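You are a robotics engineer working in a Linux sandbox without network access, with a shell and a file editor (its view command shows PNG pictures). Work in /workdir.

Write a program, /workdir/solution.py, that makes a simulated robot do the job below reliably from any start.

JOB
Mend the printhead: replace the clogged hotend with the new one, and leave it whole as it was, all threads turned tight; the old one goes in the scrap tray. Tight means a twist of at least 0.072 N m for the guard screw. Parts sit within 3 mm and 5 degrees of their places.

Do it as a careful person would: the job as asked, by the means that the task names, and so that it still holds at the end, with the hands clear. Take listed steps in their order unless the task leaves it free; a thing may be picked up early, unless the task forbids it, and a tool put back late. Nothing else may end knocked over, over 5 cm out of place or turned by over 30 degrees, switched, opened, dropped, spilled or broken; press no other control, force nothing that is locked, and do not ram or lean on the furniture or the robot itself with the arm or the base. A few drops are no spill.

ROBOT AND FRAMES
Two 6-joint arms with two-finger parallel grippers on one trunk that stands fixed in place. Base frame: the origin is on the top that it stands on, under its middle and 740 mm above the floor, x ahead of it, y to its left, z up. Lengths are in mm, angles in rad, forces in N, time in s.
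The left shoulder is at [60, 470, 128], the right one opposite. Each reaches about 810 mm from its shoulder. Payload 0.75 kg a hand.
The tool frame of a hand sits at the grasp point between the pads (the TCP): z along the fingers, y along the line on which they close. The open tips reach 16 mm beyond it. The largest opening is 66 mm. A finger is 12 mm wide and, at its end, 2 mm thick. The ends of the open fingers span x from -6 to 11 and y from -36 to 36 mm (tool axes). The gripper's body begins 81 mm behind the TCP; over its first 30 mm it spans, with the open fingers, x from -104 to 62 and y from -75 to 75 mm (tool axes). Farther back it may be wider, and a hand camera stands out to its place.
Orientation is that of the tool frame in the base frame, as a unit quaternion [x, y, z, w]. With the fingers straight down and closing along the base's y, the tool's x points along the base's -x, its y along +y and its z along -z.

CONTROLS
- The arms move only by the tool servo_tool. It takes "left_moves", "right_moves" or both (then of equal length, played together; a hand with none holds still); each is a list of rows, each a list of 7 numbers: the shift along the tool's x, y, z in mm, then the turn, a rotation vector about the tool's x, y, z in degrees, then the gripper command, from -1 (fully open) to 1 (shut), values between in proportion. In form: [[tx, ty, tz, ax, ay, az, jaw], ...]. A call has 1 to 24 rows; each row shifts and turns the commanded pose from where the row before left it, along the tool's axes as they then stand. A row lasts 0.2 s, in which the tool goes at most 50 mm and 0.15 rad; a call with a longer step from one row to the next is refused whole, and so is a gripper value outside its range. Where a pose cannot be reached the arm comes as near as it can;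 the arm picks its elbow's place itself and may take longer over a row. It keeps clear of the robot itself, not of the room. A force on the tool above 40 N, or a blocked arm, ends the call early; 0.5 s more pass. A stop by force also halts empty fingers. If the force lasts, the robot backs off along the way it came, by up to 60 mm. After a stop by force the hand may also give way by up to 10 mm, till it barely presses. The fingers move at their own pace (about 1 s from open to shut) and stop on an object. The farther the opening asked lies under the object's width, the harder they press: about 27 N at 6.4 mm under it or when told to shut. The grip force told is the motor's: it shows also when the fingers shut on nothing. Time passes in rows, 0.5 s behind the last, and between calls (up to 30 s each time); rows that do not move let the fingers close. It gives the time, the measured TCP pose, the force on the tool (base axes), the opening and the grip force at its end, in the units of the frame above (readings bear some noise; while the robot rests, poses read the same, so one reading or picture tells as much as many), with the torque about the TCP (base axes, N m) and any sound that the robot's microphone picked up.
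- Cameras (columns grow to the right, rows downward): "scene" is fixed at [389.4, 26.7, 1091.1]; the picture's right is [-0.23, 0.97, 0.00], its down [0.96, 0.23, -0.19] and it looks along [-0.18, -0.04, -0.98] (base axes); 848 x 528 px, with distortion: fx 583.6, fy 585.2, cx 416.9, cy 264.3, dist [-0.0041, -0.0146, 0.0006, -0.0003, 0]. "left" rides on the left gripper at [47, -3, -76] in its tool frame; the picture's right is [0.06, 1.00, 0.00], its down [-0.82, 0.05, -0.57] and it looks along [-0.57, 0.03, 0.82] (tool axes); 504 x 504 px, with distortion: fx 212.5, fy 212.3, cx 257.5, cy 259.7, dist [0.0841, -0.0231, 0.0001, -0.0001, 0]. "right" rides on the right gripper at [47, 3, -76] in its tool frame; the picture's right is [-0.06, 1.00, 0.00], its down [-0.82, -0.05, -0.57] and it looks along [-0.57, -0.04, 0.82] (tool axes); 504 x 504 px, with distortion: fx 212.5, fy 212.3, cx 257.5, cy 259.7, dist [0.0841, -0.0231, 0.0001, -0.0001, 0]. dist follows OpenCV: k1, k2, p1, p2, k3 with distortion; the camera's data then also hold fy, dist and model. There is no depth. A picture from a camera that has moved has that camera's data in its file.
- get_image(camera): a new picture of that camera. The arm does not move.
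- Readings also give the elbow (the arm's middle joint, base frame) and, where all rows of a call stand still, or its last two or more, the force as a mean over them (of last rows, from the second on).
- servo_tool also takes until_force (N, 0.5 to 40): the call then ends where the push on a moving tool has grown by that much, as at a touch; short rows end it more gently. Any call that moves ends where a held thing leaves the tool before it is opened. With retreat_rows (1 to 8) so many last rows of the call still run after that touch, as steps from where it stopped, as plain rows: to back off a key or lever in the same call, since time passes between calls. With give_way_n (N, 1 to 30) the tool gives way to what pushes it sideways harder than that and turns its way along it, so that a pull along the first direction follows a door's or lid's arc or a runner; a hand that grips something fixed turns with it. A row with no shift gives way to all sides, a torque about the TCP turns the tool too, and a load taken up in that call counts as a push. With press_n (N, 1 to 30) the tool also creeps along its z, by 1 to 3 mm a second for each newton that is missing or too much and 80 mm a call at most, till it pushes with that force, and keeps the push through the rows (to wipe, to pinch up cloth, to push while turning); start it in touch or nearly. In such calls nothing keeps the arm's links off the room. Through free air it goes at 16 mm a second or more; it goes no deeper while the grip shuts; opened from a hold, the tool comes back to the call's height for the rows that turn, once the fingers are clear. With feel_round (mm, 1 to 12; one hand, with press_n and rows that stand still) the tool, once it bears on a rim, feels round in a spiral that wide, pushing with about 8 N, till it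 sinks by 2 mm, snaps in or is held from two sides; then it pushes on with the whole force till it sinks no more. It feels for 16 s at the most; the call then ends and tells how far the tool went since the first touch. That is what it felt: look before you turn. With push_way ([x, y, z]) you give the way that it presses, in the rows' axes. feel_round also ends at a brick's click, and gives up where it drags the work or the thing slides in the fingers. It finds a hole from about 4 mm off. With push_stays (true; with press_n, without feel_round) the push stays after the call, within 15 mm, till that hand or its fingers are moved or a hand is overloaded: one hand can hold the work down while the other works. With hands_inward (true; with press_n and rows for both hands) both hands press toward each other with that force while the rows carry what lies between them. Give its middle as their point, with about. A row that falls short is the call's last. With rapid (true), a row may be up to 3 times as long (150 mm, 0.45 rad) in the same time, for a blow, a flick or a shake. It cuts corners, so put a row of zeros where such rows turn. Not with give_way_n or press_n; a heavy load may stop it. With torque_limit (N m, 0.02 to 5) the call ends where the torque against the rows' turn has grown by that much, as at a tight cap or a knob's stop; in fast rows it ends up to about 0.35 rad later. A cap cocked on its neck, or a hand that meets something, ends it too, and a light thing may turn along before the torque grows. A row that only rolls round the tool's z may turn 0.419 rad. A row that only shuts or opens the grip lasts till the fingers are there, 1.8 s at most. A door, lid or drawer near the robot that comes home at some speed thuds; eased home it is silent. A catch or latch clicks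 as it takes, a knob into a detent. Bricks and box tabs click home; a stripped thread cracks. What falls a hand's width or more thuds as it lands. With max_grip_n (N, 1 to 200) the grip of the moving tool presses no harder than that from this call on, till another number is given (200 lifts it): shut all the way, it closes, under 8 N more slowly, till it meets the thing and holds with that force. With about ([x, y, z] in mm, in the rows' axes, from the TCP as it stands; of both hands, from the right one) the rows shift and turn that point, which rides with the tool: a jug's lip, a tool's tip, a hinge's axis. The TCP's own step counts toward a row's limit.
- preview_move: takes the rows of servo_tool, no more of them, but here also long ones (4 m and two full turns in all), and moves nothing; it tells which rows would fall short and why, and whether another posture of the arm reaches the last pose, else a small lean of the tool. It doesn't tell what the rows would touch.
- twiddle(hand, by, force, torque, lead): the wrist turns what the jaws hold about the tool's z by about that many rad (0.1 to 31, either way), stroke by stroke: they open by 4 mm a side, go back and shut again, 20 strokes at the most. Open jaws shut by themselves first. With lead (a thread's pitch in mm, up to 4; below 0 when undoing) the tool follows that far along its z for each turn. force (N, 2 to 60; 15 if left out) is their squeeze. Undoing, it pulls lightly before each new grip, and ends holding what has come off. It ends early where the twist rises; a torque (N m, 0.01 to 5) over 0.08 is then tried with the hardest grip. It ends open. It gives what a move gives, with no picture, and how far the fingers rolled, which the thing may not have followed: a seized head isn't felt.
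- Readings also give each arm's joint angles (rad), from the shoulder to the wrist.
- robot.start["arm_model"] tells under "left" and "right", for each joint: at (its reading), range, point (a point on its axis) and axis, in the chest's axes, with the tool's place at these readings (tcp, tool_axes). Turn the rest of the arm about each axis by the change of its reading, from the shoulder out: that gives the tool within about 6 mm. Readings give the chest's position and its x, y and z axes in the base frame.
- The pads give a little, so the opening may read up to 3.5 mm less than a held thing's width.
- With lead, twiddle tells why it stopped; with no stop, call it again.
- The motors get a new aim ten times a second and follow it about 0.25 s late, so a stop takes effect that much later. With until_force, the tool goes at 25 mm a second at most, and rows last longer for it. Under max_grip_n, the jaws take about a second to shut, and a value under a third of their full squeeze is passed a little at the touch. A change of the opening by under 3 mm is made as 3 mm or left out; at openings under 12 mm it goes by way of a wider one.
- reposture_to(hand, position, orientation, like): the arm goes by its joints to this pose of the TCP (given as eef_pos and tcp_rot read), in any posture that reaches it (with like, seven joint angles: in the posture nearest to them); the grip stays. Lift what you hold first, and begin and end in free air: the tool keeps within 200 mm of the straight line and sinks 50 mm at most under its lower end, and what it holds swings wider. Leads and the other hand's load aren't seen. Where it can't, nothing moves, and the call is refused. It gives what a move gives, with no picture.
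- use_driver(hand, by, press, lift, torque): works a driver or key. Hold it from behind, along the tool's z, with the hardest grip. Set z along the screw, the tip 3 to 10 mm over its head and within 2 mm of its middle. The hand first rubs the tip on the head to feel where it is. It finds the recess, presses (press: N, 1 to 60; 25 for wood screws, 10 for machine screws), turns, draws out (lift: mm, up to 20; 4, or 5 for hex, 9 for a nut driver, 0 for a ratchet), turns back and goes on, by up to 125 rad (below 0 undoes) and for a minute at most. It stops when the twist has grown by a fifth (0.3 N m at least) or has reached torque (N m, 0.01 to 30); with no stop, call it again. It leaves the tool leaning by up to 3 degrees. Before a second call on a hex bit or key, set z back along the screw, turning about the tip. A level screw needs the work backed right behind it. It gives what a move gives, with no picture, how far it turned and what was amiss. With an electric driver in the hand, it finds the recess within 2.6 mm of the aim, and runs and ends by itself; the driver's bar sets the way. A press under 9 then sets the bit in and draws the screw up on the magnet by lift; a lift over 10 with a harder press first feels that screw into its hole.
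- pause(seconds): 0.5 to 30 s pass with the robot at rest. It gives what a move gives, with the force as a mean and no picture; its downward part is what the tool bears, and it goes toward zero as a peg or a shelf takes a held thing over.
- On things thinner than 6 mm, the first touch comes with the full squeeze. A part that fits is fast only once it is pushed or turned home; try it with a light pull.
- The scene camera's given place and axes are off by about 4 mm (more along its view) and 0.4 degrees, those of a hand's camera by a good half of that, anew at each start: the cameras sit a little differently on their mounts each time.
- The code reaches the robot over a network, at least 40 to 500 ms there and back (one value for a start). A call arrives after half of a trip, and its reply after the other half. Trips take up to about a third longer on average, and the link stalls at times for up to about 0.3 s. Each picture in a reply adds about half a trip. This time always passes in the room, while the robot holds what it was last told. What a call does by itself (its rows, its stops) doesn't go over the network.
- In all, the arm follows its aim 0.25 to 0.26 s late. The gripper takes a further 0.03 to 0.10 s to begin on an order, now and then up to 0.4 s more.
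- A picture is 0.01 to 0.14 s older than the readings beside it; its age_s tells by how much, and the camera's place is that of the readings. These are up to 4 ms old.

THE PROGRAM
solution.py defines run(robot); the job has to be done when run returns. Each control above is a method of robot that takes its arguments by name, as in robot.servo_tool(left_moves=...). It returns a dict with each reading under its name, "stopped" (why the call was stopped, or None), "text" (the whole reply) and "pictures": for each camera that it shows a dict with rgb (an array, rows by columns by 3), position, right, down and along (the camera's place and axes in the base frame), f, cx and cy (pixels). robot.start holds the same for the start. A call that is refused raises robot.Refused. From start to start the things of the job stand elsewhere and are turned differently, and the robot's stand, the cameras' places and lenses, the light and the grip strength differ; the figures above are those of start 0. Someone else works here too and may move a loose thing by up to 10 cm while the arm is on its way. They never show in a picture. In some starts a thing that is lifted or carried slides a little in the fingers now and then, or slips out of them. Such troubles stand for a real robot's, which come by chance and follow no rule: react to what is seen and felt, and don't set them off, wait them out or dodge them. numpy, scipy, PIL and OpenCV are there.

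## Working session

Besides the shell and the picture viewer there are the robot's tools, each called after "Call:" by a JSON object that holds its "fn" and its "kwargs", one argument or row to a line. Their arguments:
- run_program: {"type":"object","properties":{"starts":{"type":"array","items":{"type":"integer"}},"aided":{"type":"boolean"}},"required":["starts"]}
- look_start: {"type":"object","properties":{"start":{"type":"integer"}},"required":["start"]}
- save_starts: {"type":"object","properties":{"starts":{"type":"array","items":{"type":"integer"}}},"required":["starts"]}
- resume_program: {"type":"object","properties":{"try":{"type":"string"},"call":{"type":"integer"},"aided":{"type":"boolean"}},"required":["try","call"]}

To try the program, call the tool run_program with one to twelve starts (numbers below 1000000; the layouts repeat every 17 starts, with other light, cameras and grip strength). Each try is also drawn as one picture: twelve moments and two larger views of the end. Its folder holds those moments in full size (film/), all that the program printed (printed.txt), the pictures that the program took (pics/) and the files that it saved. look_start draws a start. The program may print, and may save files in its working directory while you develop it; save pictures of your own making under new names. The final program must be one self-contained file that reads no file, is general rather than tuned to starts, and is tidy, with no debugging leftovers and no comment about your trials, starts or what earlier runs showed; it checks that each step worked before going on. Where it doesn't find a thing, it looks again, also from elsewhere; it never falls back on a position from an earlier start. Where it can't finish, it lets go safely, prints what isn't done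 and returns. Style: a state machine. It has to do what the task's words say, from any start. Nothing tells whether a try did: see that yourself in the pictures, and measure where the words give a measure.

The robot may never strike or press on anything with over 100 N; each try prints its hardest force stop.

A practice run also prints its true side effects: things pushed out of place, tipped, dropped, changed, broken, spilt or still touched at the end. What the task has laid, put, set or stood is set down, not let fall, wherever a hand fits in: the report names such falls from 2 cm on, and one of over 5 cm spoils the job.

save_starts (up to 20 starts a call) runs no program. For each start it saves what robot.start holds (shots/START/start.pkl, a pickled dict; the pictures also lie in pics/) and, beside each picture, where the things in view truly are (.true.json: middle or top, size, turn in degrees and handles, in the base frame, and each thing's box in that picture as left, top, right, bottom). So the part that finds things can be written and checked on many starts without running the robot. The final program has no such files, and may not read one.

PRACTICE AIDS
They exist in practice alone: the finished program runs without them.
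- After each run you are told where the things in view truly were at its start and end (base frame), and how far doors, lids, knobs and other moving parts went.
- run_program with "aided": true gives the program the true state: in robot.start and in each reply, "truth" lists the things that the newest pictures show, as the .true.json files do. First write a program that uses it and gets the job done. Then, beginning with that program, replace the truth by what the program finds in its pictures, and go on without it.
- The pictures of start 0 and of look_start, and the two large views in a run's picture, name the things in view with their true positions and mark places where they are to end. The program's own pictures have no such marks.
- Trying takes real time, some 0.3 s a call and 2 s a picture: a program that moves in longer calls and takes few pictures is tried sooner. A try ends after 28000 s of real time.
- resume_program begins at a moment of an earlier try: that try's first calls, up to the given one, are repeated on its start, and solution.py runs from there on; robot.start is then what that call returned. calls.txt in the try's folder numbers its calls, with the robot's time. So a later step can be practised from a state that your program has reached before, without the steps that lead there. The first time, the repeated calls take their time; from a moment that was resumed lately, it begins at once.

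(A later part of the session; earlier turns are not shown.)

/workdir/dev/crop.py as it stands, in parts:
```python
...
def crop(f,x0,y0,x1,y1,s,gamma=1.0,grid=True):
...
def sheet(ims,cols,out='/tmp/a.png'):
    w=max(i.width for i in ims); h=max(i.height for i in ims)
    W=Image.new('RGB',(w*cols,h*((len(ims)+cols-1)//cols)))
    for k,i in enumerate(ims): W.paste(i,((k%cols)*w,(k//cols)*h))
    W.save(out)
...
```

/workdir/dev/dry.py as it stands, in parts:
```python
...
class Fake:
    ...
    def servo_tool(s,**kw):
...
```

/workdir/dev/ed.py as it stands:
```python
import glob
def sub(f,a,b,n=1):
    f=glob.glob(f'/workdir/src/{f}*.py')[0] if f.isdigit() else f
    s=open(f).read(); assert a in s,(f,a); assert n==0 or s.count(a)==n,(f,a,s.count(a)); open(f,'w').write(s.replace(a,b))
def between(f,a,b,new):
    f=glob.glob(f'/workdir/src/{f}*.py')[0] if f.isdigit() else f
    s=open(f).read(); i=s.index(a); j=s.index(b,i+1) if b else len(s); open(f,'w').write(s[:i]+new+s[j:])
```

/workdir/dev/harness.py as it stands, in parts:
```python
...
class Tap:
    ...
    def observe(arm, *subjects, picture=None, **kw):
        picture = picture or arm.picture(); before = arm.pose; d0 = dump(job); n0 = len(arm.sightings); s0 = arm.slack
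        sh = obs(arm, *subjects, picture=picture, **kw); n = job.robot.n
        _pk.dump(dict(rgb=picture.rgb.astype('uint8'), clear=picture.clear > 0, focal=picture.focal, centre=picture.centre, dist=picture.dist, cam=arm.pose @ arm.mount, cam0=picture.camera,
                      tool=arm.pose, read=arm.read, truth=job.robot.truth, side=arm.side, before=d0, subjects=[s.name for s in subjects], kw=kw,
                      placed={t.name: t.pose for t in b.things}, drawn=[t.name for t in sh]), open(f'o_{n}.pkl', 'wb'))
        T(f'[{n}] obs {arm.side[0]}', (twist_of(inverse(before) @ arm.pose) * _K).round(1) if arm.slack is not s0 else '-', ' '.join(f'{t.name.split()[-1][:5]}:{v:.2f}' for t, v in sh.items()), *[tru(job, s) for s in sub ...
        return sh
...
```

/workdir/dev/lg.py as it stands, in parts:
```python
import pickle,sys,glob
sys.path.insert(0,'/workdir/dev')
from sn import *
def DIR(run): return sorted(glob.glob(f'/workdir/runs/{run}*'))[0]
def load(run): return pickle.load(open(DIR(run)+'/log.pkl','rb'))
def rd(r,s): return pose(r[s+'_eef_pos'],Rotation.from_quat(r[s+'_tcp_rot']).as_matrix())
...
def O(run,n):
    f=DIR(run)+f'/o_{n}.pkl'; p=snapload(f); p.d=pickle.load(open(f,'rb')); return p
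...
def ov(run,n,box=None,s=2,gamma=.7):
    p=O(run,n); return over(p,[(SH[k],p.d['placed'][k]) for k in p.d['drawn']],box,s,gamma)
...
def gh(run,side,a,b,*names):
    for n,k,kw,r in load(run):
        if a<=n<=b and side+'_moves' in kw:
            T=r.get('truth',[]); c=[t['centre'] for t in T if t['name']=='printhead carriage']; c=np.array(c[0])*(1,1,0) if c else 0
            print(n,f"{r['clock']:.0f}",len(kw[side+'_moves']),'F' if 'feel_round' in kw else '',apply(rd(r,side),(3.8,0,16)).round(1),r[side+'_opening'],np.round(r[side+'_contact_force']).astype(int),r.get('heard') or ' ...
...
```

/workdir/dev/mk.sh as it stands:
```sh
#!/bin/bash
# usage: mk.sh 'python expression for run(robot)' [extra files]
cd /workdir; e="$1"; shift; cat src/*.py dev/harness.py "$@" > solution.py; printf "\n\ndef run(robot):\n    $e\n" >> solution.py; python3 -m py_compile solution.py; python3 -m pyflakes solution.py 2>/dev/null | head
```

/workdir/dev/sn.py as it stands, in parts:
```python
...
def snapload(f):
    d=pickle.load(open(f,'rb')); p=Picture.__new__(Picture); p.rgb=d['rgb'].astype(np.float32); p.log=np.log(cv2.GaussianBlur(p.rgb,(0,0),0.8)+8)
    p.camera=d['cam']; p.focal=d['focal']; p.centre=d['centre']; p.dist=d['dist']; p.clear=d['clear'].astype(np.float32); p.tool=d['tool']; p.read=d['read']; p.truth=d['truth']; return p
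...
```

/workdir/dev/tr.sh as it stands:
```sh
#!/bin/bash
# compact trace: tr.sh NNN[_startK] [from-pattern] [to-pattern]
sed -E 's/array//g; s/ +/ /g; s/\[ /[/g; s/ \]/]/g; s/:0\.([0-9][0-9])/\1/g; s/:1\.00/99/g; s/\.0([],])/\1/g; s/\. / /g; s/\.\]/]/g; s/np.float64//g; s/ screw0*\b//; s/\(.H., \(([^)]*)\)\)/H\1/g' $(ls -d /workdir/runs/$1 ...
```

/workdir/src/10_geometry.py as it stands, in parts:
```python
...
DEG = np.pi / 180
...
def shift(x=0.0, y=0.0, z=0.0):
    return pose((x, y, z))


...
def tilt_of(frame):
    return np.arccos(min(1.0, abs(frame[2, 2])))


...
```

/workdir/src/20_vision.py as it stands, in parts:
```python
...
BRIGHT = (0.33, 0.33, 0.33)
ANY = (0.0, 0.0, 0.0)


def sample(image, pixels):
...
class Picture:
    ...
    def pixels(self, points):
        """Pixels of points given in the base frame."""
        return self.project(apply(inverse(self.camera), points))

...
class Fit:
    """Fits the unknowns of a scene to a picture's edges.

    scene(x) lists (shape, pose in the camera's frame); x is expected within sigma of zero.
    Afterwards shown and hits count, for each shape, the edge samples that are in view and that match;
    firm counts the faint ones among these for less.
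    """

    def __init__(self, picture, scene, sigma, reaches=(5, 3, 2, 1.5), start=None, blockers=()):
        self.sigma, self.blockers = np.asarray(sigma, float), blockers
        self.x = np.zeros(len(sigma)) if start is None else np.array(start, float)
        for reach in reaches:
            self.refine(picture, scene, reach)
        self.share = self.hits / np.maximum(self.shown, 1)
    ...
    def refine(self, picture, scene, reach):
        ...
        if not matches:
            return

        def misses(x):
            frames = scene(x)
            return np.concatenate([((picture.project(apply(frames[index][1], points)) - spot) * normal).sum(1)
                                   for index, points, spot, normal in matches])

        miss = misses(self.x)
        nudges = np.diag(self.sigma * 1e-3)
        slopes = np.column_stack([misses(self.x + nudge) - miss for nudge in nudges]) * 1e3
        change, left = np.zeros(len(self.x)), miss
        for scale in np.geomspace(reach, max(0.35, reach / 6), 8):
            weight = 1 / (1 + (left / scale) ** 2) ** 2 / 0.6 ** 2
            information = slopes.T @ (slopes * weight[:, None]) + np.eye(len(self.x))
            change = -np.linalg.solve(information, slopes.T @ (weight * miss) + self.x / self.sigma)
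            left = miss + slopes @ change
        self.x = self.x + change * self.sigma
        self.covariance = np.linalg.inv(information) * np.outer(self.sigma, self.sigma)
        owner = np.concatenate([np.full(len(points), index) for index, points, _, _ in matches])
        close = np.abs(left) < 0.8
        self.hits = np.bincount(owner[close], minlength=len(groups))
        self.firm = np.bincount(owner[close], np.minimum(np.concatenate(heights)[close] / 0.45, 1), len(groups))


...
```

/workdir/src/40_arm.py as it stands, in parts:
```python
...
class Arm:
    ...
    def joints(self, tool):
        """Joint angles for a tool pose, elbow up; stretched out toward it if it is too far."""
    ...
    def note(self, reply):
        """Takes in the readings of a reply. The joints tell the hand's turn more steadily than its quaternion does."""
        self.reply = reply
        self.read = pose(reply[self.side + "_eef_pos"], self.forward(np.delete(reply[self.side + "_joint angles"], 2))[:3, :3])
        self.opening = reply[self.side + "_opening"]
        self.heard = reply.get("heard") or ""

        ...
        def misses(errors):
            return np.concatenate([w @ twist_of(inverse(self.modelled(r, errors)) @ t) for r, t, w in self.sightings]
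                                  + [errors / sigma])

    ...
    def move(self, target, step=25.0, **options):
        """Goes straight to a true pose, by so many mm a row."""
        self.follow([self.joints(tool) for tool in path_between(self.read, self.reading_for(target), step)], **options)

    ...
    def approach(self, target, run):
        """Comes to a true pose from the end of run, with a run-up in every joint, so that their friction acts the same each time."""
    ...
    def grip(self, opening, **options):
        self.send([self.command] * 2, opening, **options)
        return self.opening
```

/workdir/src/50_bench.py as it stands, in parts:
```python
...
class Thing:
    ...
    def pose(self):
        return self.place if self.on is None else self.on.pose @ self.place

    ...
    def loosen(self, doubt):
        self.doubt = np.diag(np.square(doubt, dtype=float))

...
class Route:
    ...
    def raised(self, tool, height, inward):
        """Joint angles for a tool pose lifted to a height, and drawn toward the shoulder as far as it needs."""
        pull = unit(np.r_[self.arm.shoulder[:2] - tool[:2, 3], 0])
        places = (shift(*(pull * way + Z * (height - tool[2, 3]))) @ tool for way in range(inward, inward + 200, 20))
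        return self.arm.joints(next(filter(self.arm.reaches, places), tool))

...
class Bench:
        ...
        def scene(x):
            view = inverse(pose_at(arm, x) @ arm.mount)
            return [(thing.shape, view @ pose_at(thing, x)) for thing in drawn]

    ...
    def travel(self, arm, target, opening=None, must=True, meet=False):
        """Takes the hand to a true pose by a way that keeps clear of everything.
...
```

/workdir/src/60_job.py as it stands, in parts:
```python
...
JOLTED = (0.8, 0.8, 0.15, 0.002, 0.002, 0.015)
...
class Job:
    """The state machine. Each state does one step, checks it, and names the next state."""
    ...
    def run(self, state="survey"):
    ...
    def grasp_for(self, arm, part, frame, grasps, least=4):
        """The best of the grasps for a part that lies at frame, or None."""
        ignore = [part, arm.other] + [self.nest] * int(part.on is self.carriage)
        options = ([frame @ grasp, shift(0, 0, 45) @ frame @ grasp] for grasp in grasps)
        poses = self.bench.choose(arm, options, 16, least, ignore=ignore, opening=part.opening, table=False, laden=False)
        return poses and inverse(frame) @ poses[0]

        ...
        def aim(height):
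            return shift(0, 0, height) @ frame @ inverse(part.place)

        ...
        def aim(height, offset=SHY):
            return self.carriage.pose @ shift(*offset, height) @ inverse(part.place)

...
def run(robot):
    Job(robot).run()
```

```bash
cd /workdir; dev/tr.sh 067_start5 "=== guard_on" | sed -E 's/print[0-9]+ //; s/ y-?[0-9.]+\/None//; s/carri[0-9]+ hoten[0-9]+ clamp[0-9]+ duct[0-9]+ fan[0-9]+ //; s/the commanded pose.*//; s/None stopped in row . .left hand.//' | cut -c1-170 | grep -v 'spot \|back_off\|look_round\|obs .*drive\|> remove\|> install\|> pick_up\|> take \|> let_go\|> draw_bit\|> set_bit\|> run_driver\|> lower' | head -120
```

```text
=== guard_on call 399 t=618
[401] obs l [0.1 -0.5 0.5 -0.1 0.1 -0.2] guard91 est[134.9 210 3.1] true[131 204 3] y-88.7/-89.0 t0.3/0 H[-57.6, 133.2, 6.6]
[403] obs l [-0.2 -0 0.1 0.1 -0 0] guard88 est[134.9 210.2 3] true[131 204 3] y-88.7/-89.0 t0.3/0 H[-57.7, 133.4, 6.5]
[410] obs l [0.3 0.4 0.1 -0 -0 -0] guard97 est[133 210.5 40.6] true[128 204 41] y-88.6/-89.0 t0.3/0 H[-59.6, 133.7, 44.1]
[412] obs l [0 0.1 -0 -0.1 -0.1 0.1] guard97 est[165.3 79.3 75.9] true[159 72 76] y-89.3/-90.0 t0.7/1 H[-28.5, 2.1, 79.4]
[414] obs l [0.2 -0.2 0.1 -0 -0 -0] guard97 est[164.4 81.2 63.5] true[158 74 64] y-89.7/-90.0 t1.0/1 H[-29.4, 4 , 67]
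[421] obs l [0.2 -0.6 0.2 -0.4 -0.1 0.1] guard86 est[169.1 76.5 55.9] true[163 69 56] y-89.7/-90.0 t0.8/1 H[-24.9, -0.7, 59.4]
[423] obs l [-0.2 -0.2 0.2 -0.1 0 0] guard80 est[168.4 77.9 55.7] true[163 71 56] y-88.4/-89.0 t0.7/2 H[-25.6, 0.7, 59.1]
[425] obs l [0 -0.4 0.3 -0.2 0.1 0] guard86 est[170.1 79 60.1] true[165 72 61] y-89.6/-90.0 t0.3/1 H[-23.9, 1.8, 63.5]
[432] obs l [0.3 0.6 -0.5 0 -0.1 -0] guard78 est[173.4 77 56.5] true[168 70 57] y-88.7/-89.0 t0.9/0 H[-20.7, -0.3, 60]
[434] obs l [0 -0.2 -0.3 0.1 -0.2 -0] guard84 est[172.2 77.8 56.8] true[167 71 57] y-88.1/-89.0 t0.7/1 H[-21.9, 0.7, 60.2]
[436] obs l [0 0.6 -0.1 0.2 0 0] guard93 est[165.4 80.3 63.4] true[160 73 64] y-89.9/-90.0 t0.6/1 H[-28.5, 3.2, 66.8]
[443] obs l [-0 0.5 0 0.4 0.1 -0.1] guard84 est[166.9 78.1 53.9] true[161 71 54] y-89.5/-90.0 t0.4/1 H[-26.8, 0.9, 57.4]
[446] t=759 > check_seated fan guard
[447] obs l [0.1 -0.3 -0 -0.1 0 0] guard90 est[166.8 78.2 54.3] true[161 71 54] y-89.5/-90.0 t0.6/0 H[-26.5, 0.8, 57.2]
[448] obs l [-0.1 0.1 0.2 0.1 0.1 0] guard89 est[166.9 78.1 54] true[161 71 54] y-89.5/-90.0 t0.7/0 H[-26.6, 0.9, 57.4]
[448] t=759 > inspect_screws
[450] obs l [-0.4 -0.2 0.4 0 0.2 0.1] guard82
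 -> [((5.8), 'loose'), ((6.1), 'loose')] [([181, 100, 58], -88, 0), ([181, 40, 58], 19, 0)]
[450] ## Trouble: a has not found its post
=== recover call 450 t=763
=== guard_on call 459 t=773
[461] obs l [-0.2 0.3 -0.2 -0.1 0 0] guard88
[463] obs l [0.6 -0.3 -0 -0 -0.2 0] guard88 est[166.9 78 53.5] true[161 71 54] y-89.5/-90.0 t0.0/0 H[-26.7, 0.9, 56.9]
[466] t=787 > draw_off fan guard
[469] obs l [0 -0 0.3 -0 -0.2 0] guard90 est[166.7 77.9 58.1] true[160 71 58] y-89.4/-90.0 t0.2/0 H[-26.6, 0.7, 61.4]
[471] obs l [0.2 -0.2 -0.2 -0.1 -0.1 0] guard90 est[167.2 74.8 66.7] true[161 68 67] y-89.5/-90.0 t0.4/0 H[-26 , -2.5, 69.8]
[473] obs l [0 0 0 -0 -0 0] guard88 est[166.8 78.1 70.8] true[161 71 71] y-89.5/-90.0 t0.7/1 H[-27 , 0.9, 74.3]
 -> draw_off True [([181, 101, 71], -89, 1), ([181, 40, 71], 19, 1)]
[475] obs l [0 0 0.1 0 0 -0] guard94 est[165.9 75 80.2] true[160 68 81] y-89.1/-90.0 t0.7/0 H[-27.9, -2.2, 83.7]
[477] obs l [0.1 0.1 0 -0 -0 0] guard93 est[163.9 77.1 64.7] true[158 70 65] y-89.1/-89.0 t0.2/1 H[-29.9, -0 , 68.2]
[481] obs l [0 -0.1 -0.1 -0.2 -0.2 0] guard93 est[167.6 76.5 56.3] true[162 69 57] y-88.7/-89.0 t1.4/1 H[-26.3, -0.5, 59.7]
[483] obs l [0.2 -0.3 -0.1 -0 -0.1 0] guard76 est[167.5 76.9 53.5] true[162 70 54] y-87.6/-88.0 t1.0/1 H[-26.3, -0 , 56.9]
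[486] t=840 > check_seated fan guard
[487] obs l [0.2 -0.1 0.1 0 0.1 -0] guard80 est[168.9 76.4 55.7] true[163 69 55] y-89.4/-90.0 t1.0/5 H[-25.3, -0.2, 58.2]
[488] obs l [-0 -0.1 0.2 -0 0 0] guard86 est[168.9 76.4 55.5] true[163 69 55] y-89.4/-90.0 t1.0/5 H[-25.3, -0.2, 59]
[488] t=840 > inspect_screws
[490] obs l [-0.2 -0.4 0.2 -0 0.1 0] guard68
 -> [((2.3), 'loose'), ((3.4), 'loose')] [([181, 100, 58], -90, 0), ([181, 40, 58], 17, 0)]
=== tighten call 490 t=844
[490] t=844 > work_screws 
=== take_driver call 490 t=844
[505] t=872 > set_bar 
[516] !! click None
[521] t=906 > turn_screw right guard 
[575] !! click None
[579] t=994 > turn_screw left guard 
[666] ## Trouble: the left guard does not turn tight
=== recover call 666 t=1132
=== tighten call 673 t=1142
[673] t=1142 > work_screws 
=== take_driver call 673 t=1142
[673] t=1142 > set_bar 
[673] t=1142 > turn_screw left guard 
[695] !! click None
[699] t=1188 > set_bar 
[715] ## Trouble: the driver's bar did not switch
=== recover call 715 t=1222
=== tighten call 722 t=1231
[722] t=1231 > work_screws 
[722] t=1231 > set_bar 
[732] !! click None
=== stow_driver call 737 t=1262
[741] obs r - block80 est[320.7 -250.7 34.3] true[310 -257 35] y-53.2/-53.0 t0.6/0
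[753] t=1288 > inspect_screws
[755] obs l [-0.2 -0.4 0.3 -0.1 0.2 0] guard63
 -> [((-0.5), 'tight'), ((-0.9), 'tight')] [([181, 100, 54], 34, 0), ([181, 40, 54], 124, 0)]
=== finish call 755 t=1292
[755] t=1292 > check_seated fan guard
[756] obs l [-0.2 -0 0.1 -0 0.1 -0.1] guard82 est[169.3 75.9 54.9] true[163 69 55] y-88.9/-90.0 t3.6/4 H[-25.2, 0.2, 58.5]
[757] obs l [-0 0.1 -0 0 0 0] guard82 est[169.4 76.1 55.1] true[163 69 55] y-89.0/-90.0 t3.9/4 H[-25.1, 0.3, 58.6]
[757] ## Trouble: the fan guard does not sit right
=== recover call 757 t=1292
=== finish call 767 t=1311
[767] t=1311 > check_seated fan guard
[768] obs l - guard89 est[169.1 75.7 54.8] true[163 69 55] y-89.0/-90.0 t1.0/4 H[-25.5, 0.1, 58.3]
[769] obs l - guard83 est[169.1 75.8 55] true[163 69 55] y-89.0/-90.0 t1.1/4 H[-25.6, 0.2, 58.5]
=== scrap call 774 t=1317
[777] ## Done: the new hotend is in, the guard screws are tight, and the clogged hotend lies in the scrap tray.
=== end call 777 t=1323
[777] ## t 1322.7 calls 777
```

```bash
cd /workdir; python3 -c "
import sys; sys.path.insert(0,'dev')
from lg import *
r='067_start5'
gh(r,'left',415,446,'fan guard','small fan','guard screw'); gh(r,'left',478,489,'fan guard','small fan','guard screw')
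sheet([ov(r,n,(110,60,400,330),2) if 0 else crop(O(r,n).rgb.astype('uint8'),110,80,400,340,2,.7,False) for n in (450,490,755)],3)
" | cut -c1-200
```

```text
415 640 4  [156.1  71.7  60.4] 50.9 [-1 -1  3]   -29 1 49 y-90 t0| -27 1 60 y-90 t1| -7 30 60 y-90 t1| -7 -30 60 y-2 t1| 
416 642 4  [156.7  69.7  64.4] 50.9 [ 0 -2  4]   -30 0 49 y-89 t0| -27 -1 63 y-90 t4| -7 28 66 y-89 t4| -7 -32 61 y28 t4| 
417 643 4  [154.7  72.   63.5] 50.9 [ 0 -1  3]   -29 0 49 y-90 t0| -28 1 62 y-90 t4| -8 31 64 y-90 t4| -10 -30 61 y29 t1| 
418 645 4  [157.6  71.5  63.9] 50.9 [-1 -1  3]   -29 0 49 y-90 t0| -25 1 63 y-90 t4| -5 30 65 y-90 t4| -7 -30 61 y28 t4| 
419 646 2  [158.6  71.   59.6] 50.9 [ 0 -4  8]   -29 0 50 y-90 t4| -25 0 58 y-90 t4| -5 30 61 y-90 t4| -7 -30 58 y28 t0| 
420 663 2 F [158.4  70.1  57.2] 50.9 [-1  8 10]   -29 0 49 y-90 t2| -25 -1 56 y-90 t1| -7 30 58 y-90 t0| -7 -30 58 y28 t0| 
422 681 2 F [158.1  71.6  56.9] 50.9 [-3  0  6]   -30 1 50 y-90 t3| -25 1 56 y-89 t2| -7 30 58 y-90 t0| -7 -30 58 y28 t0| 
424 683 3  [159.9  72.5  61.3] 50.9 [-4  4 -5]   -29 1 52 y-90 t2| -24 2 61 y-90 t1| -6 31 61 y-90 t1| -6 -29 61 y28 t2| 
426 685 4  [167.9  77.1  59.8] 50.9 [-2  0  3]   -29 0 49 y-89 t0| -15 6 60 y-89 t1| 3 35 60 y-89 t1| 3 -25 59 y15 t1| 
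427 686 4  [163.6  73.7  63.7] 50.9 [-1 -2  3]   -29 0 49 y-89 t0| -19 3 64 y-89 t1| -1 32 64 y-89 t1| 0 -28 63 y15 t1| 
428 688 4  [162.9  72.3  64.1] 50.9 [ 0 -2  5]   -29 0 49 y-89 t0| -20 1 64 y-89 t1| -2 31 65 y-89 t1| -1 -29 64 y15 t1| 
429 690 4  [162.3  71.6  62.8] 50.9 [-1 -1  4]   -29 0 49 y-89 t0| -21 1 62 y-89 t1| -3 30 63 y-89 t1| -2 -30 62 y15 t1| 
430 691 2  [162.4  72.8  58.1] 50.9 [ 0 -2  4]   -29 0 49 y-89 t0| -20 2 58 y-89 t1| -1 31 60 y-88 t13| 0 -28 60 y15 t16| 
431 708 2 F [163.1  70.9  57.2] 50.9 [ 4 -4 11]   -29 0 49 y-90 t1| -20 0 57 y-89 t0| -1 31 60 y-88 t18| 0 -29 57 y20 t0| 
433 726 2 F [161.7  71.3  57.2] 50.9 [  5 -10   8]   -29 0 49 y-89 t1| -21 0 57 y-89 t1| -2 30 61 y-89 t8| -1 -28 58 y20 t1| 
435 728 3  [154.4  74.4  63.9] 50.9 [ 2 -2 -6]   -31 2 52 y-90 t7| -28 3 64 y-90 t1| -8 33 64 y-89 t1| -9 -26 63 y18 t1| 
437 730 4  [154.   73.1  61.3] 50.9 [ 1 -4  5]   -31 1 52 y-90 t8| -29 2 61 y-90 t1| -9 32 62 y-89 t1| -9 -27 61 y18 t1| 
438 732 4  [153.6  73.7  61.2] 50.9 [ 0 -1  3]   -30 1 49 y-90 t0| -29 2 61 y-90 t1| -9 33 62 y-89 t1| -10 -27 61 y18 t1| 
439 734 4  [155.4  72.8  61.4] 50.9 [ 0 -2  4]   -30 1 49 y-90 t0| -27 2 61 y-90 t2| -7 32 62 y-89 t2| -8 -28 61 y19 t2| 
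440 735 4  [155.8  71.6  63.1] 50.9 [-1 -2  3]   -30 1 49 y-90 t0| -27 0 63 y-90 t1| -7 31 63 y-89 t1| -7 -30 62 y19 t1| 
441 736 2  [156.2  71.8  57.2] 50.9 [-1 -2  4]   -30 1 49 y-90 t0| -27 1 57 y-90 t1| -7 30 58 y-88 t0| -7 -30 58 y19 t0| 
442 754 2 F [155.6  72.   53.7] 50.9 [  5 -10   6]   -30 1 49 y-90 t1| -27 1 54 y-90 t1| -7 30 58 y-89 t0| -7 -30 58 y19 t0| 
444 756 1  [155.6  72.4  53.7] 50.9 [ 3 -5  3]   -30 1 49 y-90 t1| -27 1 54 y-90 t1| -7 30 58 y-89 t0| -7 -30 58 y19 t0| 
445 757 2  [152.1  75.1  52.4] 66.0 [ 1 -2  2]   -30 1 49 y-90 t0| -27 1 54 y-90 t0| -7 30 58 y-88 t0| -7 -30 58 y19 t0| 
446 759 4  [148.6  77.9  96.7] 66.0 [ 2  0 -6]   -30 1 49 y-90 t0| -27 1 54 y-90 t0| -7 30 58 y-88 t0| -7 -30 58 y19 t0| 
478 799 4  [156.5  71.7  62.6] 50.9 [ 0 -2  4]   -30 0 49 y-90 t0| -27 0 63 y-89 t0| -7 30 64 y-88 t0| -6 -30 63 y19 t0| 
479 800 2  [156.3  72.2  57.1] 50.9 [ 0 -2  4]   -29 0 49 y-90 t0| -27 1 58 y-90 t0| -7 30 58 y-90 t0| -7 -30 58 y17 t0| 
480 817 2 F [157.1  70.2  55.1] 50.9 [1 3 9]   -28 -1 50 y-90 t4| -26 -1 57 y-89 t1| -7 30 58 y-90 t0| -7 -30 58 y17 t0| 
482 835 2 F [157.1  70.1  52. ] 50.9 [-4  9  8]   -29 -1 49 y-88 t1| -26 0 54 y-88 t1| -7 30 58 y-90 t0| -7 -30 58 y17 t0| 
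484 837 1  [157.4  69.1  52.2] 50.9 [-7 12  6]   -29 -1 49 y-89 t1| -26 -1 54 y-89 t1| -7 30 58 y-90 t0| -7 -30 58 y17 t0| 
485 838 2  [162.7  68.2  50. ] 65.8 [-2  3  2]   -29 -1 49 y-89 t0| -26 -1 54 y-89 t0| -7 30 58 y-90 t0| -7 -30 58 y17 t0| 
486 840 4  [171.7  65.5  92.6] 65.8 [ 0  0 -5]   -29 -1 49 y-90 t0| -25 -1 55 y-90 t5| -7 30 58 y-90 t0| -7 -30 58 y17 t0| 
489 844 9  [182.6  87.3 108.1] 65.8 [ 3 -9  0]   -29 -1 49 y-90 t0| -25 -1 55 y-90 t5| -7 30 58 y-90 t0| -7 -30 58 y17 t0| 
```

View /tmp/a.png

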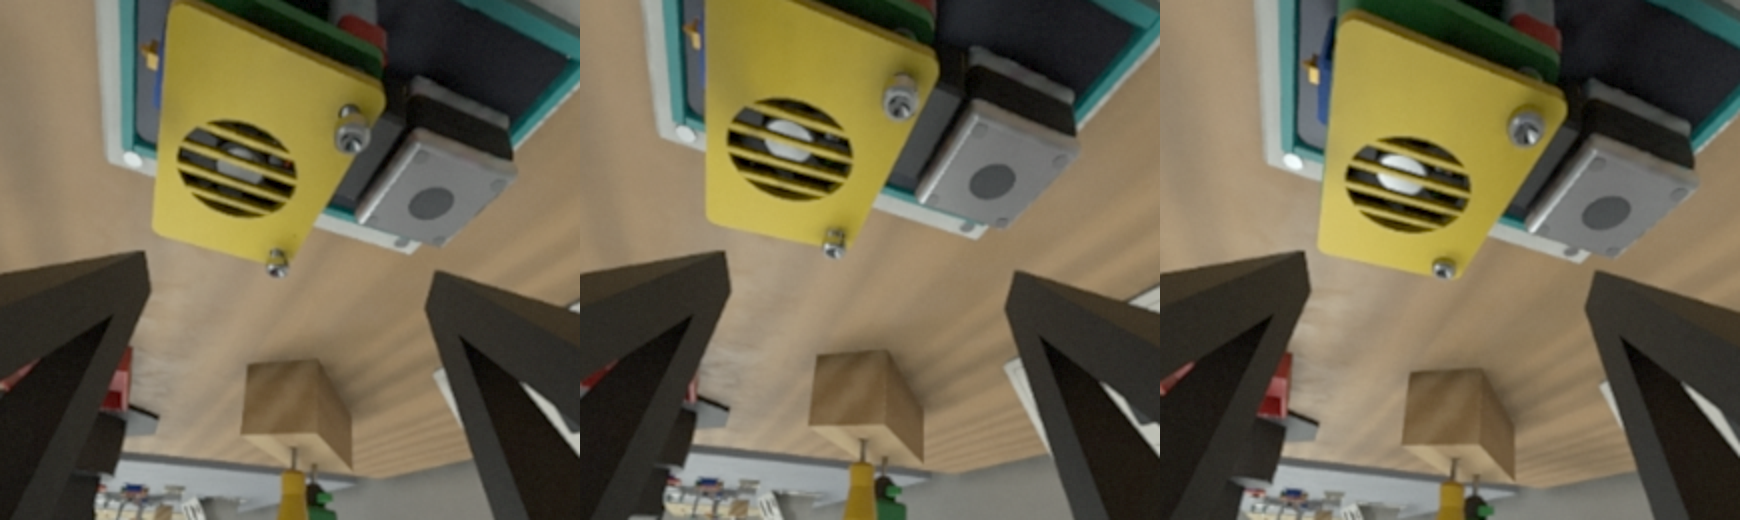

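```bash
cd /workdir; cp -r src /tmp/src_c10
cat > dev/reobs.py <<'E'
import sys,glob,pickle; sys.path.insert(0,'/workdir/dev')
from lg import *
_J={}
def again(run,n):
    """job in the state before observation n, its arm, the picture"""
    folder=DIR(run) if not run.startswith('/') else run
    if folder not in _J:
        class R:
            start=pickle.load(open(folder+'/start.pkl','rb')); Refused=KeyError
        _J[folder]=Job(R)
    job=_J[folder]; p=snapload(folder+f'/o_{n}.pkl'); p.d=pickle.load(open(folder+f'/o_{n}.pkl','rb')); d=p.d['before']
    arms={a.side:a for a in job.arms}; th={t.name:t for t in job.bench.all}
    for a,v in zip(job.arms,d['arms']): a.__dict__.update(v)
    job.near=arms[d['near']]; job.far=job.near.other
    for k,v in d['things'].items():
        t=th[k]; t.place,t.doubt=v['place'],v['doubt']; t.on=v['on'] and (arms if v['on'][0]=='arm' else th)[v['on'][1]]
    arm=arms[p.d['side']]; p.camera=arm.pose@arm.mount
    return job,arm,p,[th[s] for s in p.d['subjects']]
def obs_list(folder): return sorted(int(f.split('o_')[-1][:-4]) for f in glob.glob(folder+'/o_*.pkl'))
def truth(p,name): return [t for t in p.truth if t['name']==name]
E
cat > /tmp/t1.py <<'E'
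from reobs import *
import collections
S=collections.defaultdict(list)
REF={'fan guard':(-26,0,53.5),'fan duct':(-26,0,29),'neck clamp':(-7,0,34.65),'new hotend':(-32,0,23)}
for folder in sorted(glob.glob('/workdir/runs/06[67]_start*')):
    row=collections.defaultdict(list)
    for n in obs_list(folder):
        d=pickle.load(open(folder+f'/o_{n}.pkl','rb'))
        if len(d['subjects'])!=1 or d['subjects'][0] not in REF: continue
        k=d['subjects'][0]; v=d['before']['things'][k]
        if v['on']!=('thing','carriage') or abs(v['doubt'][2,2]-2.5**2)>.01: continue
        job,arm,p,subj=again(folder,n); t=truth(p,k)
        if not t or abs(t[0]['centre'][2]-REF[k][2])>.8 or t[0]['tilt']>0: continue
        job.carriage.loosen(JOLTED)
        job.bench.observe(arm,*subj,picture=p); row[k].append(job.raised(subj[0])); S[k].append((job.raised(subj[0]),tilt_of(subj[0].place)/DEG))
    print(folder[14:],{k.split()[-1]:np.round(v,1).tolist() for k,v in row.items()})
for k,v in S.items(): print(k,np.mean(v,0),np.std(v,0))
E
PYTHONPATH=$PYTHONPATH:/workdir/dev python3 /tmp/t1.py
python3 - <<'E'
import sys; sys.path.insert(0,'/workdir/dev')
from ed import *
sub('20','''        miss = misses(self.x)
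        nudges = np.diag(self.sigma * 1e-3)
        slopes = np.column_stack([misses(self.x + nudge) - miss for nudge in nudges]) * 1e3
        change, left = np.zeros(len(self.x)), miss
        for scale in np.geomspace(reach, max(0.35, reach / 6), 8):
            weight = 1 / (1 + (left / scale) ** 2) ** 2 / 0.6 ** 2
            information = slopes.T @ (slopes * weight[:, None]) + np.eye(len(self.x))
            change = -np.linalg.solve(information, slopes.T @ (weight * miss) + self.x / self.sigma)
            left = miss + slopes @ change
        self.x = self.x + change * self.sigma
        self.covariance = np.linalg.inv(information) * np.outer(self.sigma, self.sigma)
        owner = np.concatenate([np.full(len(points), index) for index, points, _, _ in matches])
''','''        miss, count = misses(self.x), len(self.x)
        owner = np.concatenate([np.full(len(points), index) for index, points, _, _ in matches])
        slopes = np.column_stack([misses(self.x + nudge) - miss for nudge in np.diag(self.sigma * 1e-3)]) * 1e3
        slopes = np.hstack([slopes, BLEED * np.eye(len(groups))[owner]])
        left, pull = miss, np.r_[self.x / self.sigma, np.zeros(len(groups))]
        for scale in np.geomspace(reach, max(0.35, reach / 6), 8):
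            weight = 1 / (1 + (left / scale) ** 2) ** 2 / 0.6 ** 2
            information = slopes.T @ (slopes * weight[:, None]) + np.eye(len(pull))
            change = -np.linalg.solve(information, slopes.T @ (weight * miss) + pull)
            left = miss + slopes @ change
        self.x = self.x + change[:count] * self.sigma
        self.covariance = np.linalg.inv(information)[:count, :count] * np.outer(self.sigma, self.sigma)
''')
sub('20','ANY = (0.0, 0.0, 0.0)\n','ANY = (0.0, 0.0, 0.0)\nBLEED = 0.35\n')
sub('20','''    scene(x) lists (shape, pose in the camera's frame); x is expected within sigma of zero.
''','''    scene(x) lists (shape, pose in the camera's frame); x is expected within sigma of zero.
    Blur may make each shape look wider or narrower all round, by about BLEED pixels.
''')
E
PYTHONPATH=$PYTHONPATH:/workdir/dev python3 /tmp/t1.py
```

```text
066_start0 {'hotend': [-0.8], 'clamp': [1.1], 'duct': [-0.3]}
066_start11 {'clamp': [1.1], 'duct': [0.0]}
066_start4 {}
066_start5 {}
067_start1 {'hotend': [-1.2], 'clamp': [2.2, 1.7]}
067_start11 {'clamp': [1.7], 'duct': [0.0], 'guard': [0.5, 0.4, 0.3, 0.4]}
067_start4 {}
067_start5 {'hotend': [-0.4], 'clamp': [1.0], 'duct': [-0.3], 'guard': [0.6]}
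new hotend [-0.78  0.94] [0.32 0.67]
neck clamp [1.46 0.32] [0.46 0.22]
fan duct [-0.12  0.34] [0.17 0.13]
fan guard [0.44 0.49] [0.11 0.22]
066_start0 {'hotend': [-0.6], 'clamp': [1.3], 'duct': [-0.6]}
066_start11 {'clamp': [0.7], 'duct': [-0.4]}
066_start4 {}
066_start5 {}
067_start1 {'hotend': [-2.3], 'clamp': [1.7, 1.0]}
067_start11 {'clamp': [2.8], 'duct': [0.0], 'guard': [0.2, 0.7, -0.3, -0.0]}
067_start4 {}
067_start5 {'hotend': [-0.6], 'clamp': [0.6], 'duct': [-0.6], 'guard': [0.0]}
new hotend [-1.14  0.91] [0.8  0.61]
neck clamp [1.38 0.22] [0.75 0.06]
fan duct [-0.37  0.3 ] [0.24 0.15]
fan guard [0.13 0.51] [0.31 0.24]
```

```bash
cd /workdir; cp /tmp/src_c10/20_vision.py src/; cat > dev/e43.py <<'E'
def body(j):
    a=j.near; b=j.bench
    tgt=shift(0,0,45)@j.guard.pose@j.grasp_for(a,j.guard,j.guard.pose,j.guard.grasps)
    b.travel(a,tgt,66)
    def rep(name): print(name,'t%.1f'%j.robot.clock,a.read[:3,3].round(1),'gap',((a.joints(a.command)-a.joints(a.read))*1000).round())
    def hold():
        a.command=a.aim(a.joints(a.read))
        r=j.robot.reposture_to(hand=a.side,position=a.command[:3,3].tolist(),orientation=Rotation.from_matrix(a.command[:3,:3]).as_quat().tolist(),like=a.reply[a.side+'_joint angles'])
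        a.note(r); return r
    for _ in range(2): a.approach(tgt,10*Z); rep('appr')
    r=hold(); rep('hold'); print(r['text'][:150].replace('\n','|'))
    for _ in range(2): a.approach(tgt,10*Z); rep('appr')
    j.robot.servo_tool(**{a.side+'_moves':[[8,5,-6,1,2,0,-1]]}); a.note(j.robot.pause(seconds=.5)); rep('desync')
    hold(); rep('hold')
    for _ in range(2): a.approach(tgt,10*Z); rep('appr')
    a.move(shift(0,0,-28)@tgt); a.grip(20); rep('above')
    a.move(shift(0,0,-38)@tgt,touch=True); rep('low')
    r=j.robot.servo_tool(**{a.side+'_moves':[[0,0,0,0,0,0,a.jaw]]*2},press_n=4,feel_round=2); a.note(r); rep('feel'); print(r['stopped'], [ (k,v) for k,v in r.items() if 'fe' in k[:40] and k!='text' and 'left_' not in k])
    hold(); rep('hold')
    a.move(tgt,10)
    for _ in range(2): a.approach(tgt,10*Z); rep('appr')
E
dev/mk.sh "harness(robot, body, resume=('067_start11',176))" dev/e43.py
```

```text
(no output)
```

Call:
{"fn": "resume_program", "kwargs": {
  "try": "067_start11",
  "call": 176,
  "aided": true
}}

```text
start 11: the program ran to its end; ended at 298 s after 19 calls; force stops 0; side effects: none; picture: runs/073_start11/film.png
truly, at the start (base frame, mm): new hotend middle [158.0, -55.0, 11.0], turned 68.0 degrees; neck clamp middle [131.0, 70.0, 35.0], turned -90.0 degrees; fan duct middle [112.0, 70.0, 29.0], turned -90.0 degrees; small fan middle [109.0, 70.0, 49.0], turned -90.0 degrees; fan guard middle [112.0, 70.0, 53.0], turned -90.0 degrees; guard screw middle [131.0, 100.0, 54.0], turned -90.0 degrees; guard screw middle [131.0, 40.0, 54.0], turned -90.0 degrees; clogged hotend middle [106.0, 70.0, 23.0], turned -90.0 degrees; scrap tray top [81.0, -241.0, 4.0], turned -46.0 degrees; leaflet middle [439.0,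 102.0, 133.0], turned -83.0 degrees; cross screwdriver middle [248.0, -239.0, 101.0], turned -101.0 degrees; electric cross screwdriver middle [233.0, -321.0, 159.0], turned -101.0 degrees; tool block middle [240.0, -280.0, 35.0], turned -101.0 degrees; printhead carriage middle [138.0, 70.0, 30.0], turned -90.0 degrees; scrap tray middle [81.0, -241.0, 13.0], turned -46.0 degrees; screw block middle [-2.0, 240.0, 7.0], turned -90.0 degrees
truly, at the end (base frame, mm): new hotend middle [158.0, -55.0, 11.0], turned 68.0 degrees; neck clamp middle [131.0, 70.0, 35.0], turned -90.0 degrees; fan duct middle [112.0, 70.0, 29.0], turned -89.0 degrees; small fan middle [109.0, 70.0, 49.0], turned -89.0 degrees; fan guard middle [112.0, 71.0, 54.0], turned -89.0 degrees; guard screw middle [131.0, 100.0, 58.0], turned -107.0 degrees; guard screw middle [131.0, 40.0, 58.0], turned -22.0 degrees; clogged hotend middle [106.0, 70.0, 23.0], turned -90.0 degrees; scrap tray top [81.0, -241.0, 4.0], turned -46.0 degrees; electric cross screwdriver middle [233.0, -324.0, 159.0], turned -116.0 degrees; printhead carriage middle [138.0, 70.0, 30.0], turned -90.0 degrees; way bar (green end pushed in: it drives in; red: o middle [237.0, -325.0, 108.0], slid to -5.0 (shut -5.0, open 5.0); cross screwdriver middle [248.0, -239.0, 101.0], turned -101.0 degrees; electric cross screwdriver shaft middle [232.0, -322.0, 55.0], turned to 11316.1 degrees (shut 0.0, open 360.0); tool block middle [240.0, -280.0, 35.0], turned -101.0 degrees; screw block middle [-2.0, 240.0, 7.0], turned -90.0 degrees
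truly, parts that move: way bar (green end pushed in: it drives in; red: o slides from -5 (shut) to 5 (open) mm: -5 at the start, -5 to -5 on the way, -5 at the end; electric cross screwdriver shaft turns from 0 (shut) to 360 (open) degrees: 11316.1 at the start, 11316.1 to 11316.1 on the way, 11316.1 at the end
appr t261.2 [112.3  66.  111.5] gap [ -8.   7.   6.  13.  -2. -18.]
appr t262.6 [113.4  65.9 112.2] gap [ -7.   8.   7.  16.  -4. -18.]
hold t263.4 [111.6  67.2 108.5] gap [-5. -9. -3.  4. -5. -9.]
clock: 263.4|left_eef_pos: [111.6, 67.2, 108.5]|left_tcp_rot: [0.691, 0.722, -0.01, -0.013]|left_contact_force: [-0.4, 3.6, 1.1]|left_ft_torque: [-0.0
appr t264.8 [112.2  68.4 104.7] gap [-2. -5. -1.  2. -4.  0.]
appr t266.2 [112.3  69.1 104.1] gap [-2. -5. -4.  2. -3. -4.]
desync t268.2 [116.7  79.8 104.5] gap [ 21.  -4.  -5. -14. -52.  26.]
hold t269.0 [115.4  80.2 101.6] gap [-5. -9. -2.  5. -2. -8.]
appr t270.4 [111.7  69.2 105.1] gap [-3. -1. -6.  2. -1. -4.]
appr t271.8 [111.8  68.9 104. ] gap [-3. -1. -9.  2.  6. -4.]
above t274.2 [108.7  69.1  74.9] gap [ 1. -6. -8. -2.  4.  1.]
low t275.0 [111.7  66.4  75. ] gap [  2. -10. -16.   1.  -7.   4.]
feel t292.8 [112.   63.3  72.9] gap [  1.  -3. -35.   3.  38. -13.]
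None []
hold t293.8 [112.   64.2  73.2] gap [ -3. -10. -15.  -2.  -2.  -0.]
appr t296.6 [114.7  66.1 112.7] gap [-1. -4. -4.  1. -2. -4.]
appr t298.0 [113.9  65.  112.5] gap [-4. -5. -4.  3.  2. -5.]
t 298.0 calls 195
```

```bash
cd /workdir; python3 -c "
import sys; sys.path.insert(0,'dev')
from lg import *
for r,a,b in (('067_start11',33,47),('067_start11',160,175),('067_start1',205,216)):
  print(r)
  for n,k,kw,x in load(r):
    if a<=n<=b and 'right_moves' in kw:
        t=[y for y in x.get('truth',[]) if y['name']=='electric cross screwdriver']; R=rd(x,'right')
        print(n,len(kw['right_moves']),R[:3,3].round(),'yaw %.0f'%(np.arctan2(R[1,1],R[0,1])/DEG),x['right_opening'],np.round(x['right_contact_force']),x.get('heard') or '',*[(y['centre'],y['yaw'],y['tilt']) for y in t])
"
```

```text
067_start11
34 24 [ 187. -373.  288.] yaw 179 66.0 [ 2. -1.  6.]  ([233.0, -321.0, 159.0], -101.0, 0)
35 15 [ 220. -370.  205.] yaw 168 66.0 [-4. -2. -6.]  ([233.0, -321.0, 159.0], -101.0, 0)
37 3 [ 225. -349.  174.] yaw 170 66.0 [ 1. -2.  3.]  ([233.0, -321.0, 159.0], -101.0, 0)
39 4 [ 229. -325.  144.] yaw 171 66.0 [ 1. -2.  5.]  ([233.0, -321.0, 159.0], -101.0, 0)
40 4 [ 229. -326.  144.] yaw 172 66.0 [1. 2. 4.]  ([233.0, -321.0, 159.0], -101.0, 0)
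41 4 [ 230. -327.  144.] yaw 171 66.0 [1. 1. 4.]  ([233.0, -321.0, 159.0], -101.0, 0)
42 2 [ 230. -326.  144.] yaw 171 41.7 [2. 1. 4.]  ([234.0, -321.0, 159.0], -102.0, 1)
43 4 [ 230. -326.  155.] yaw 171 41.7 [ -1.  -2. -12.]  ([233.0, -321.0, 170.0], -101.0, 0)
44 3 [ 231. -327.  179.] yaw 171 41.7 [  0.  -1. -10.]  ([233.0, -321.0, 195.0], -101.0, 0)
45 4 [ 232. -328.  207.] yaw 170 41.7 [ 0. -1. -9.]  ([234.0, -321.0, 222.0], -101.0, 1)
46 3 [ 232. -329.  236.] yaw 170 41.7 [-6. -0. -9.]  ([233.0, -322.0, 251.0], -101.0, 1)
067_start11
161 5 [ 227. -331.  220.] yaw 170 41.7 [ 6. -1.  2.]  ([229.0, -325.0, 237.0], -100.0, 1)
162 2 [ 227. -330.  213.] yaw 171 41.7 [ 1. -1.  2.]  ([231.0, -323.0, 230.0], -100.0, 0)
163 4 [ 229. -331.  210.] yaw 170 41.7 [0. 2. 2.]  ([232.0, -325.0, 227.0], -101.0, 1)
164 4 [ 228. -332.  210.] yaw 170 41.7 [0. 2. 3.]  ([231.0, -326.0, 227.0], -101.0, 1)
165 4 [ 227. -332.  210.] yaw 170 41.7 [-0.  2.  2.]  ([230.0, -326.0, 228.0], -101.0, 1)
166 4 [ 227. -331.  211.] yaw 170 41.7 [0. 2. 2.]  ([230.0, -325.0, 229.0], -101.0, 1)
167 4 [ 228. -331.  198.] yaw 170 41.7 [ 1. -1.  3.]  ([232.0, -325.0, 216.0], -101.0, 1)
168 2 [ 228. -330.  190.] yaw 171 41.7 [2. 1. 2.]  ([231.0, -324.0, 208.0], -100.0, 1)
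169 6 [ 227. -329.  150.] yaw 171 41.7 [1. 0. 2.]  ([232.0, -323.0, 167.0], -101.0, 1)
170 4 [ 227. -328.  142.] yaw 171 41.7 [-3. -2.  6.]  ([233.0, -323.0, 159.0], -101.0, 1)
171 1 [ 227. -328.  142.] yaw 171 41.7 [-2. -2.  4.]  ([233.0, -323.0, 159.0], -101.0, 1)
172 2 [ 227. -328.  141.] yaw 171 65.7 [ 5. -1.  2.]  ([233.0, -324.0, 159.0], -116.0, 1)
173 6 [ 216. -378.  195.] yaw 170 65.7 [-1.  2. -5.]  ([233.0, -324.0, 159.0], -116.0, 1)
067_start1
205 4 [ 277. -251.  223.] yaw 166 41.7 [-1.  0.  1.]  ([277.0, -249.0, 227.0], -103.0, 0)
206 4 [ 275. -253.  222.] yaw 166 41.9 [-1.  2.  1.]  ([275.0, -252.0, 224.0], -103.0, 0)
207 4 [ 276. -252.  222.] yaw 166 41.7 [-1.  3.  2.]  ([276.0, -251.0, 223.0], -103.0, 0)
208 4 [ 277. -251.  210.] yaw 166 41.7 [ 0. -2.  2.]  ([276.0, -250.0, 212.0], -103.0, 0)
209 2 [ 278. -252.  201.] yaw 166 41.7 [ 0. -1.  1.]  ([276.0, -250.0, 203.0], -103.0, 0)
210 6 [ 277. -253.  161.] yaw 166 41.7 [-0. -0.  2.]  ([276.0, -250.0, 163.0], -103.0, 0)
211 4 [ 278. -251.  156.] yaw 165 41.9 [-0. -4. 10.]  ([277.0, -248.0, 159.0], -103.0, 1)
212 1 [ 278. -251.  156.] yaw 165 41.7 [-2. -4.  7.]  ([277.0, -247.0, 159.0], -103.0, 2)
213 2 [ 278. -252.  156.] yaw 165 65.7 [ 1. -1. -2.]  ([277.0, -248.0, 159.0], -103.0, 1)
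214 6 [ 266. -300.  212.] yaw 166 65.7 [-0.  1. -4.]  ([277.0, -248.0, 159.0], -103.0, 1)
```

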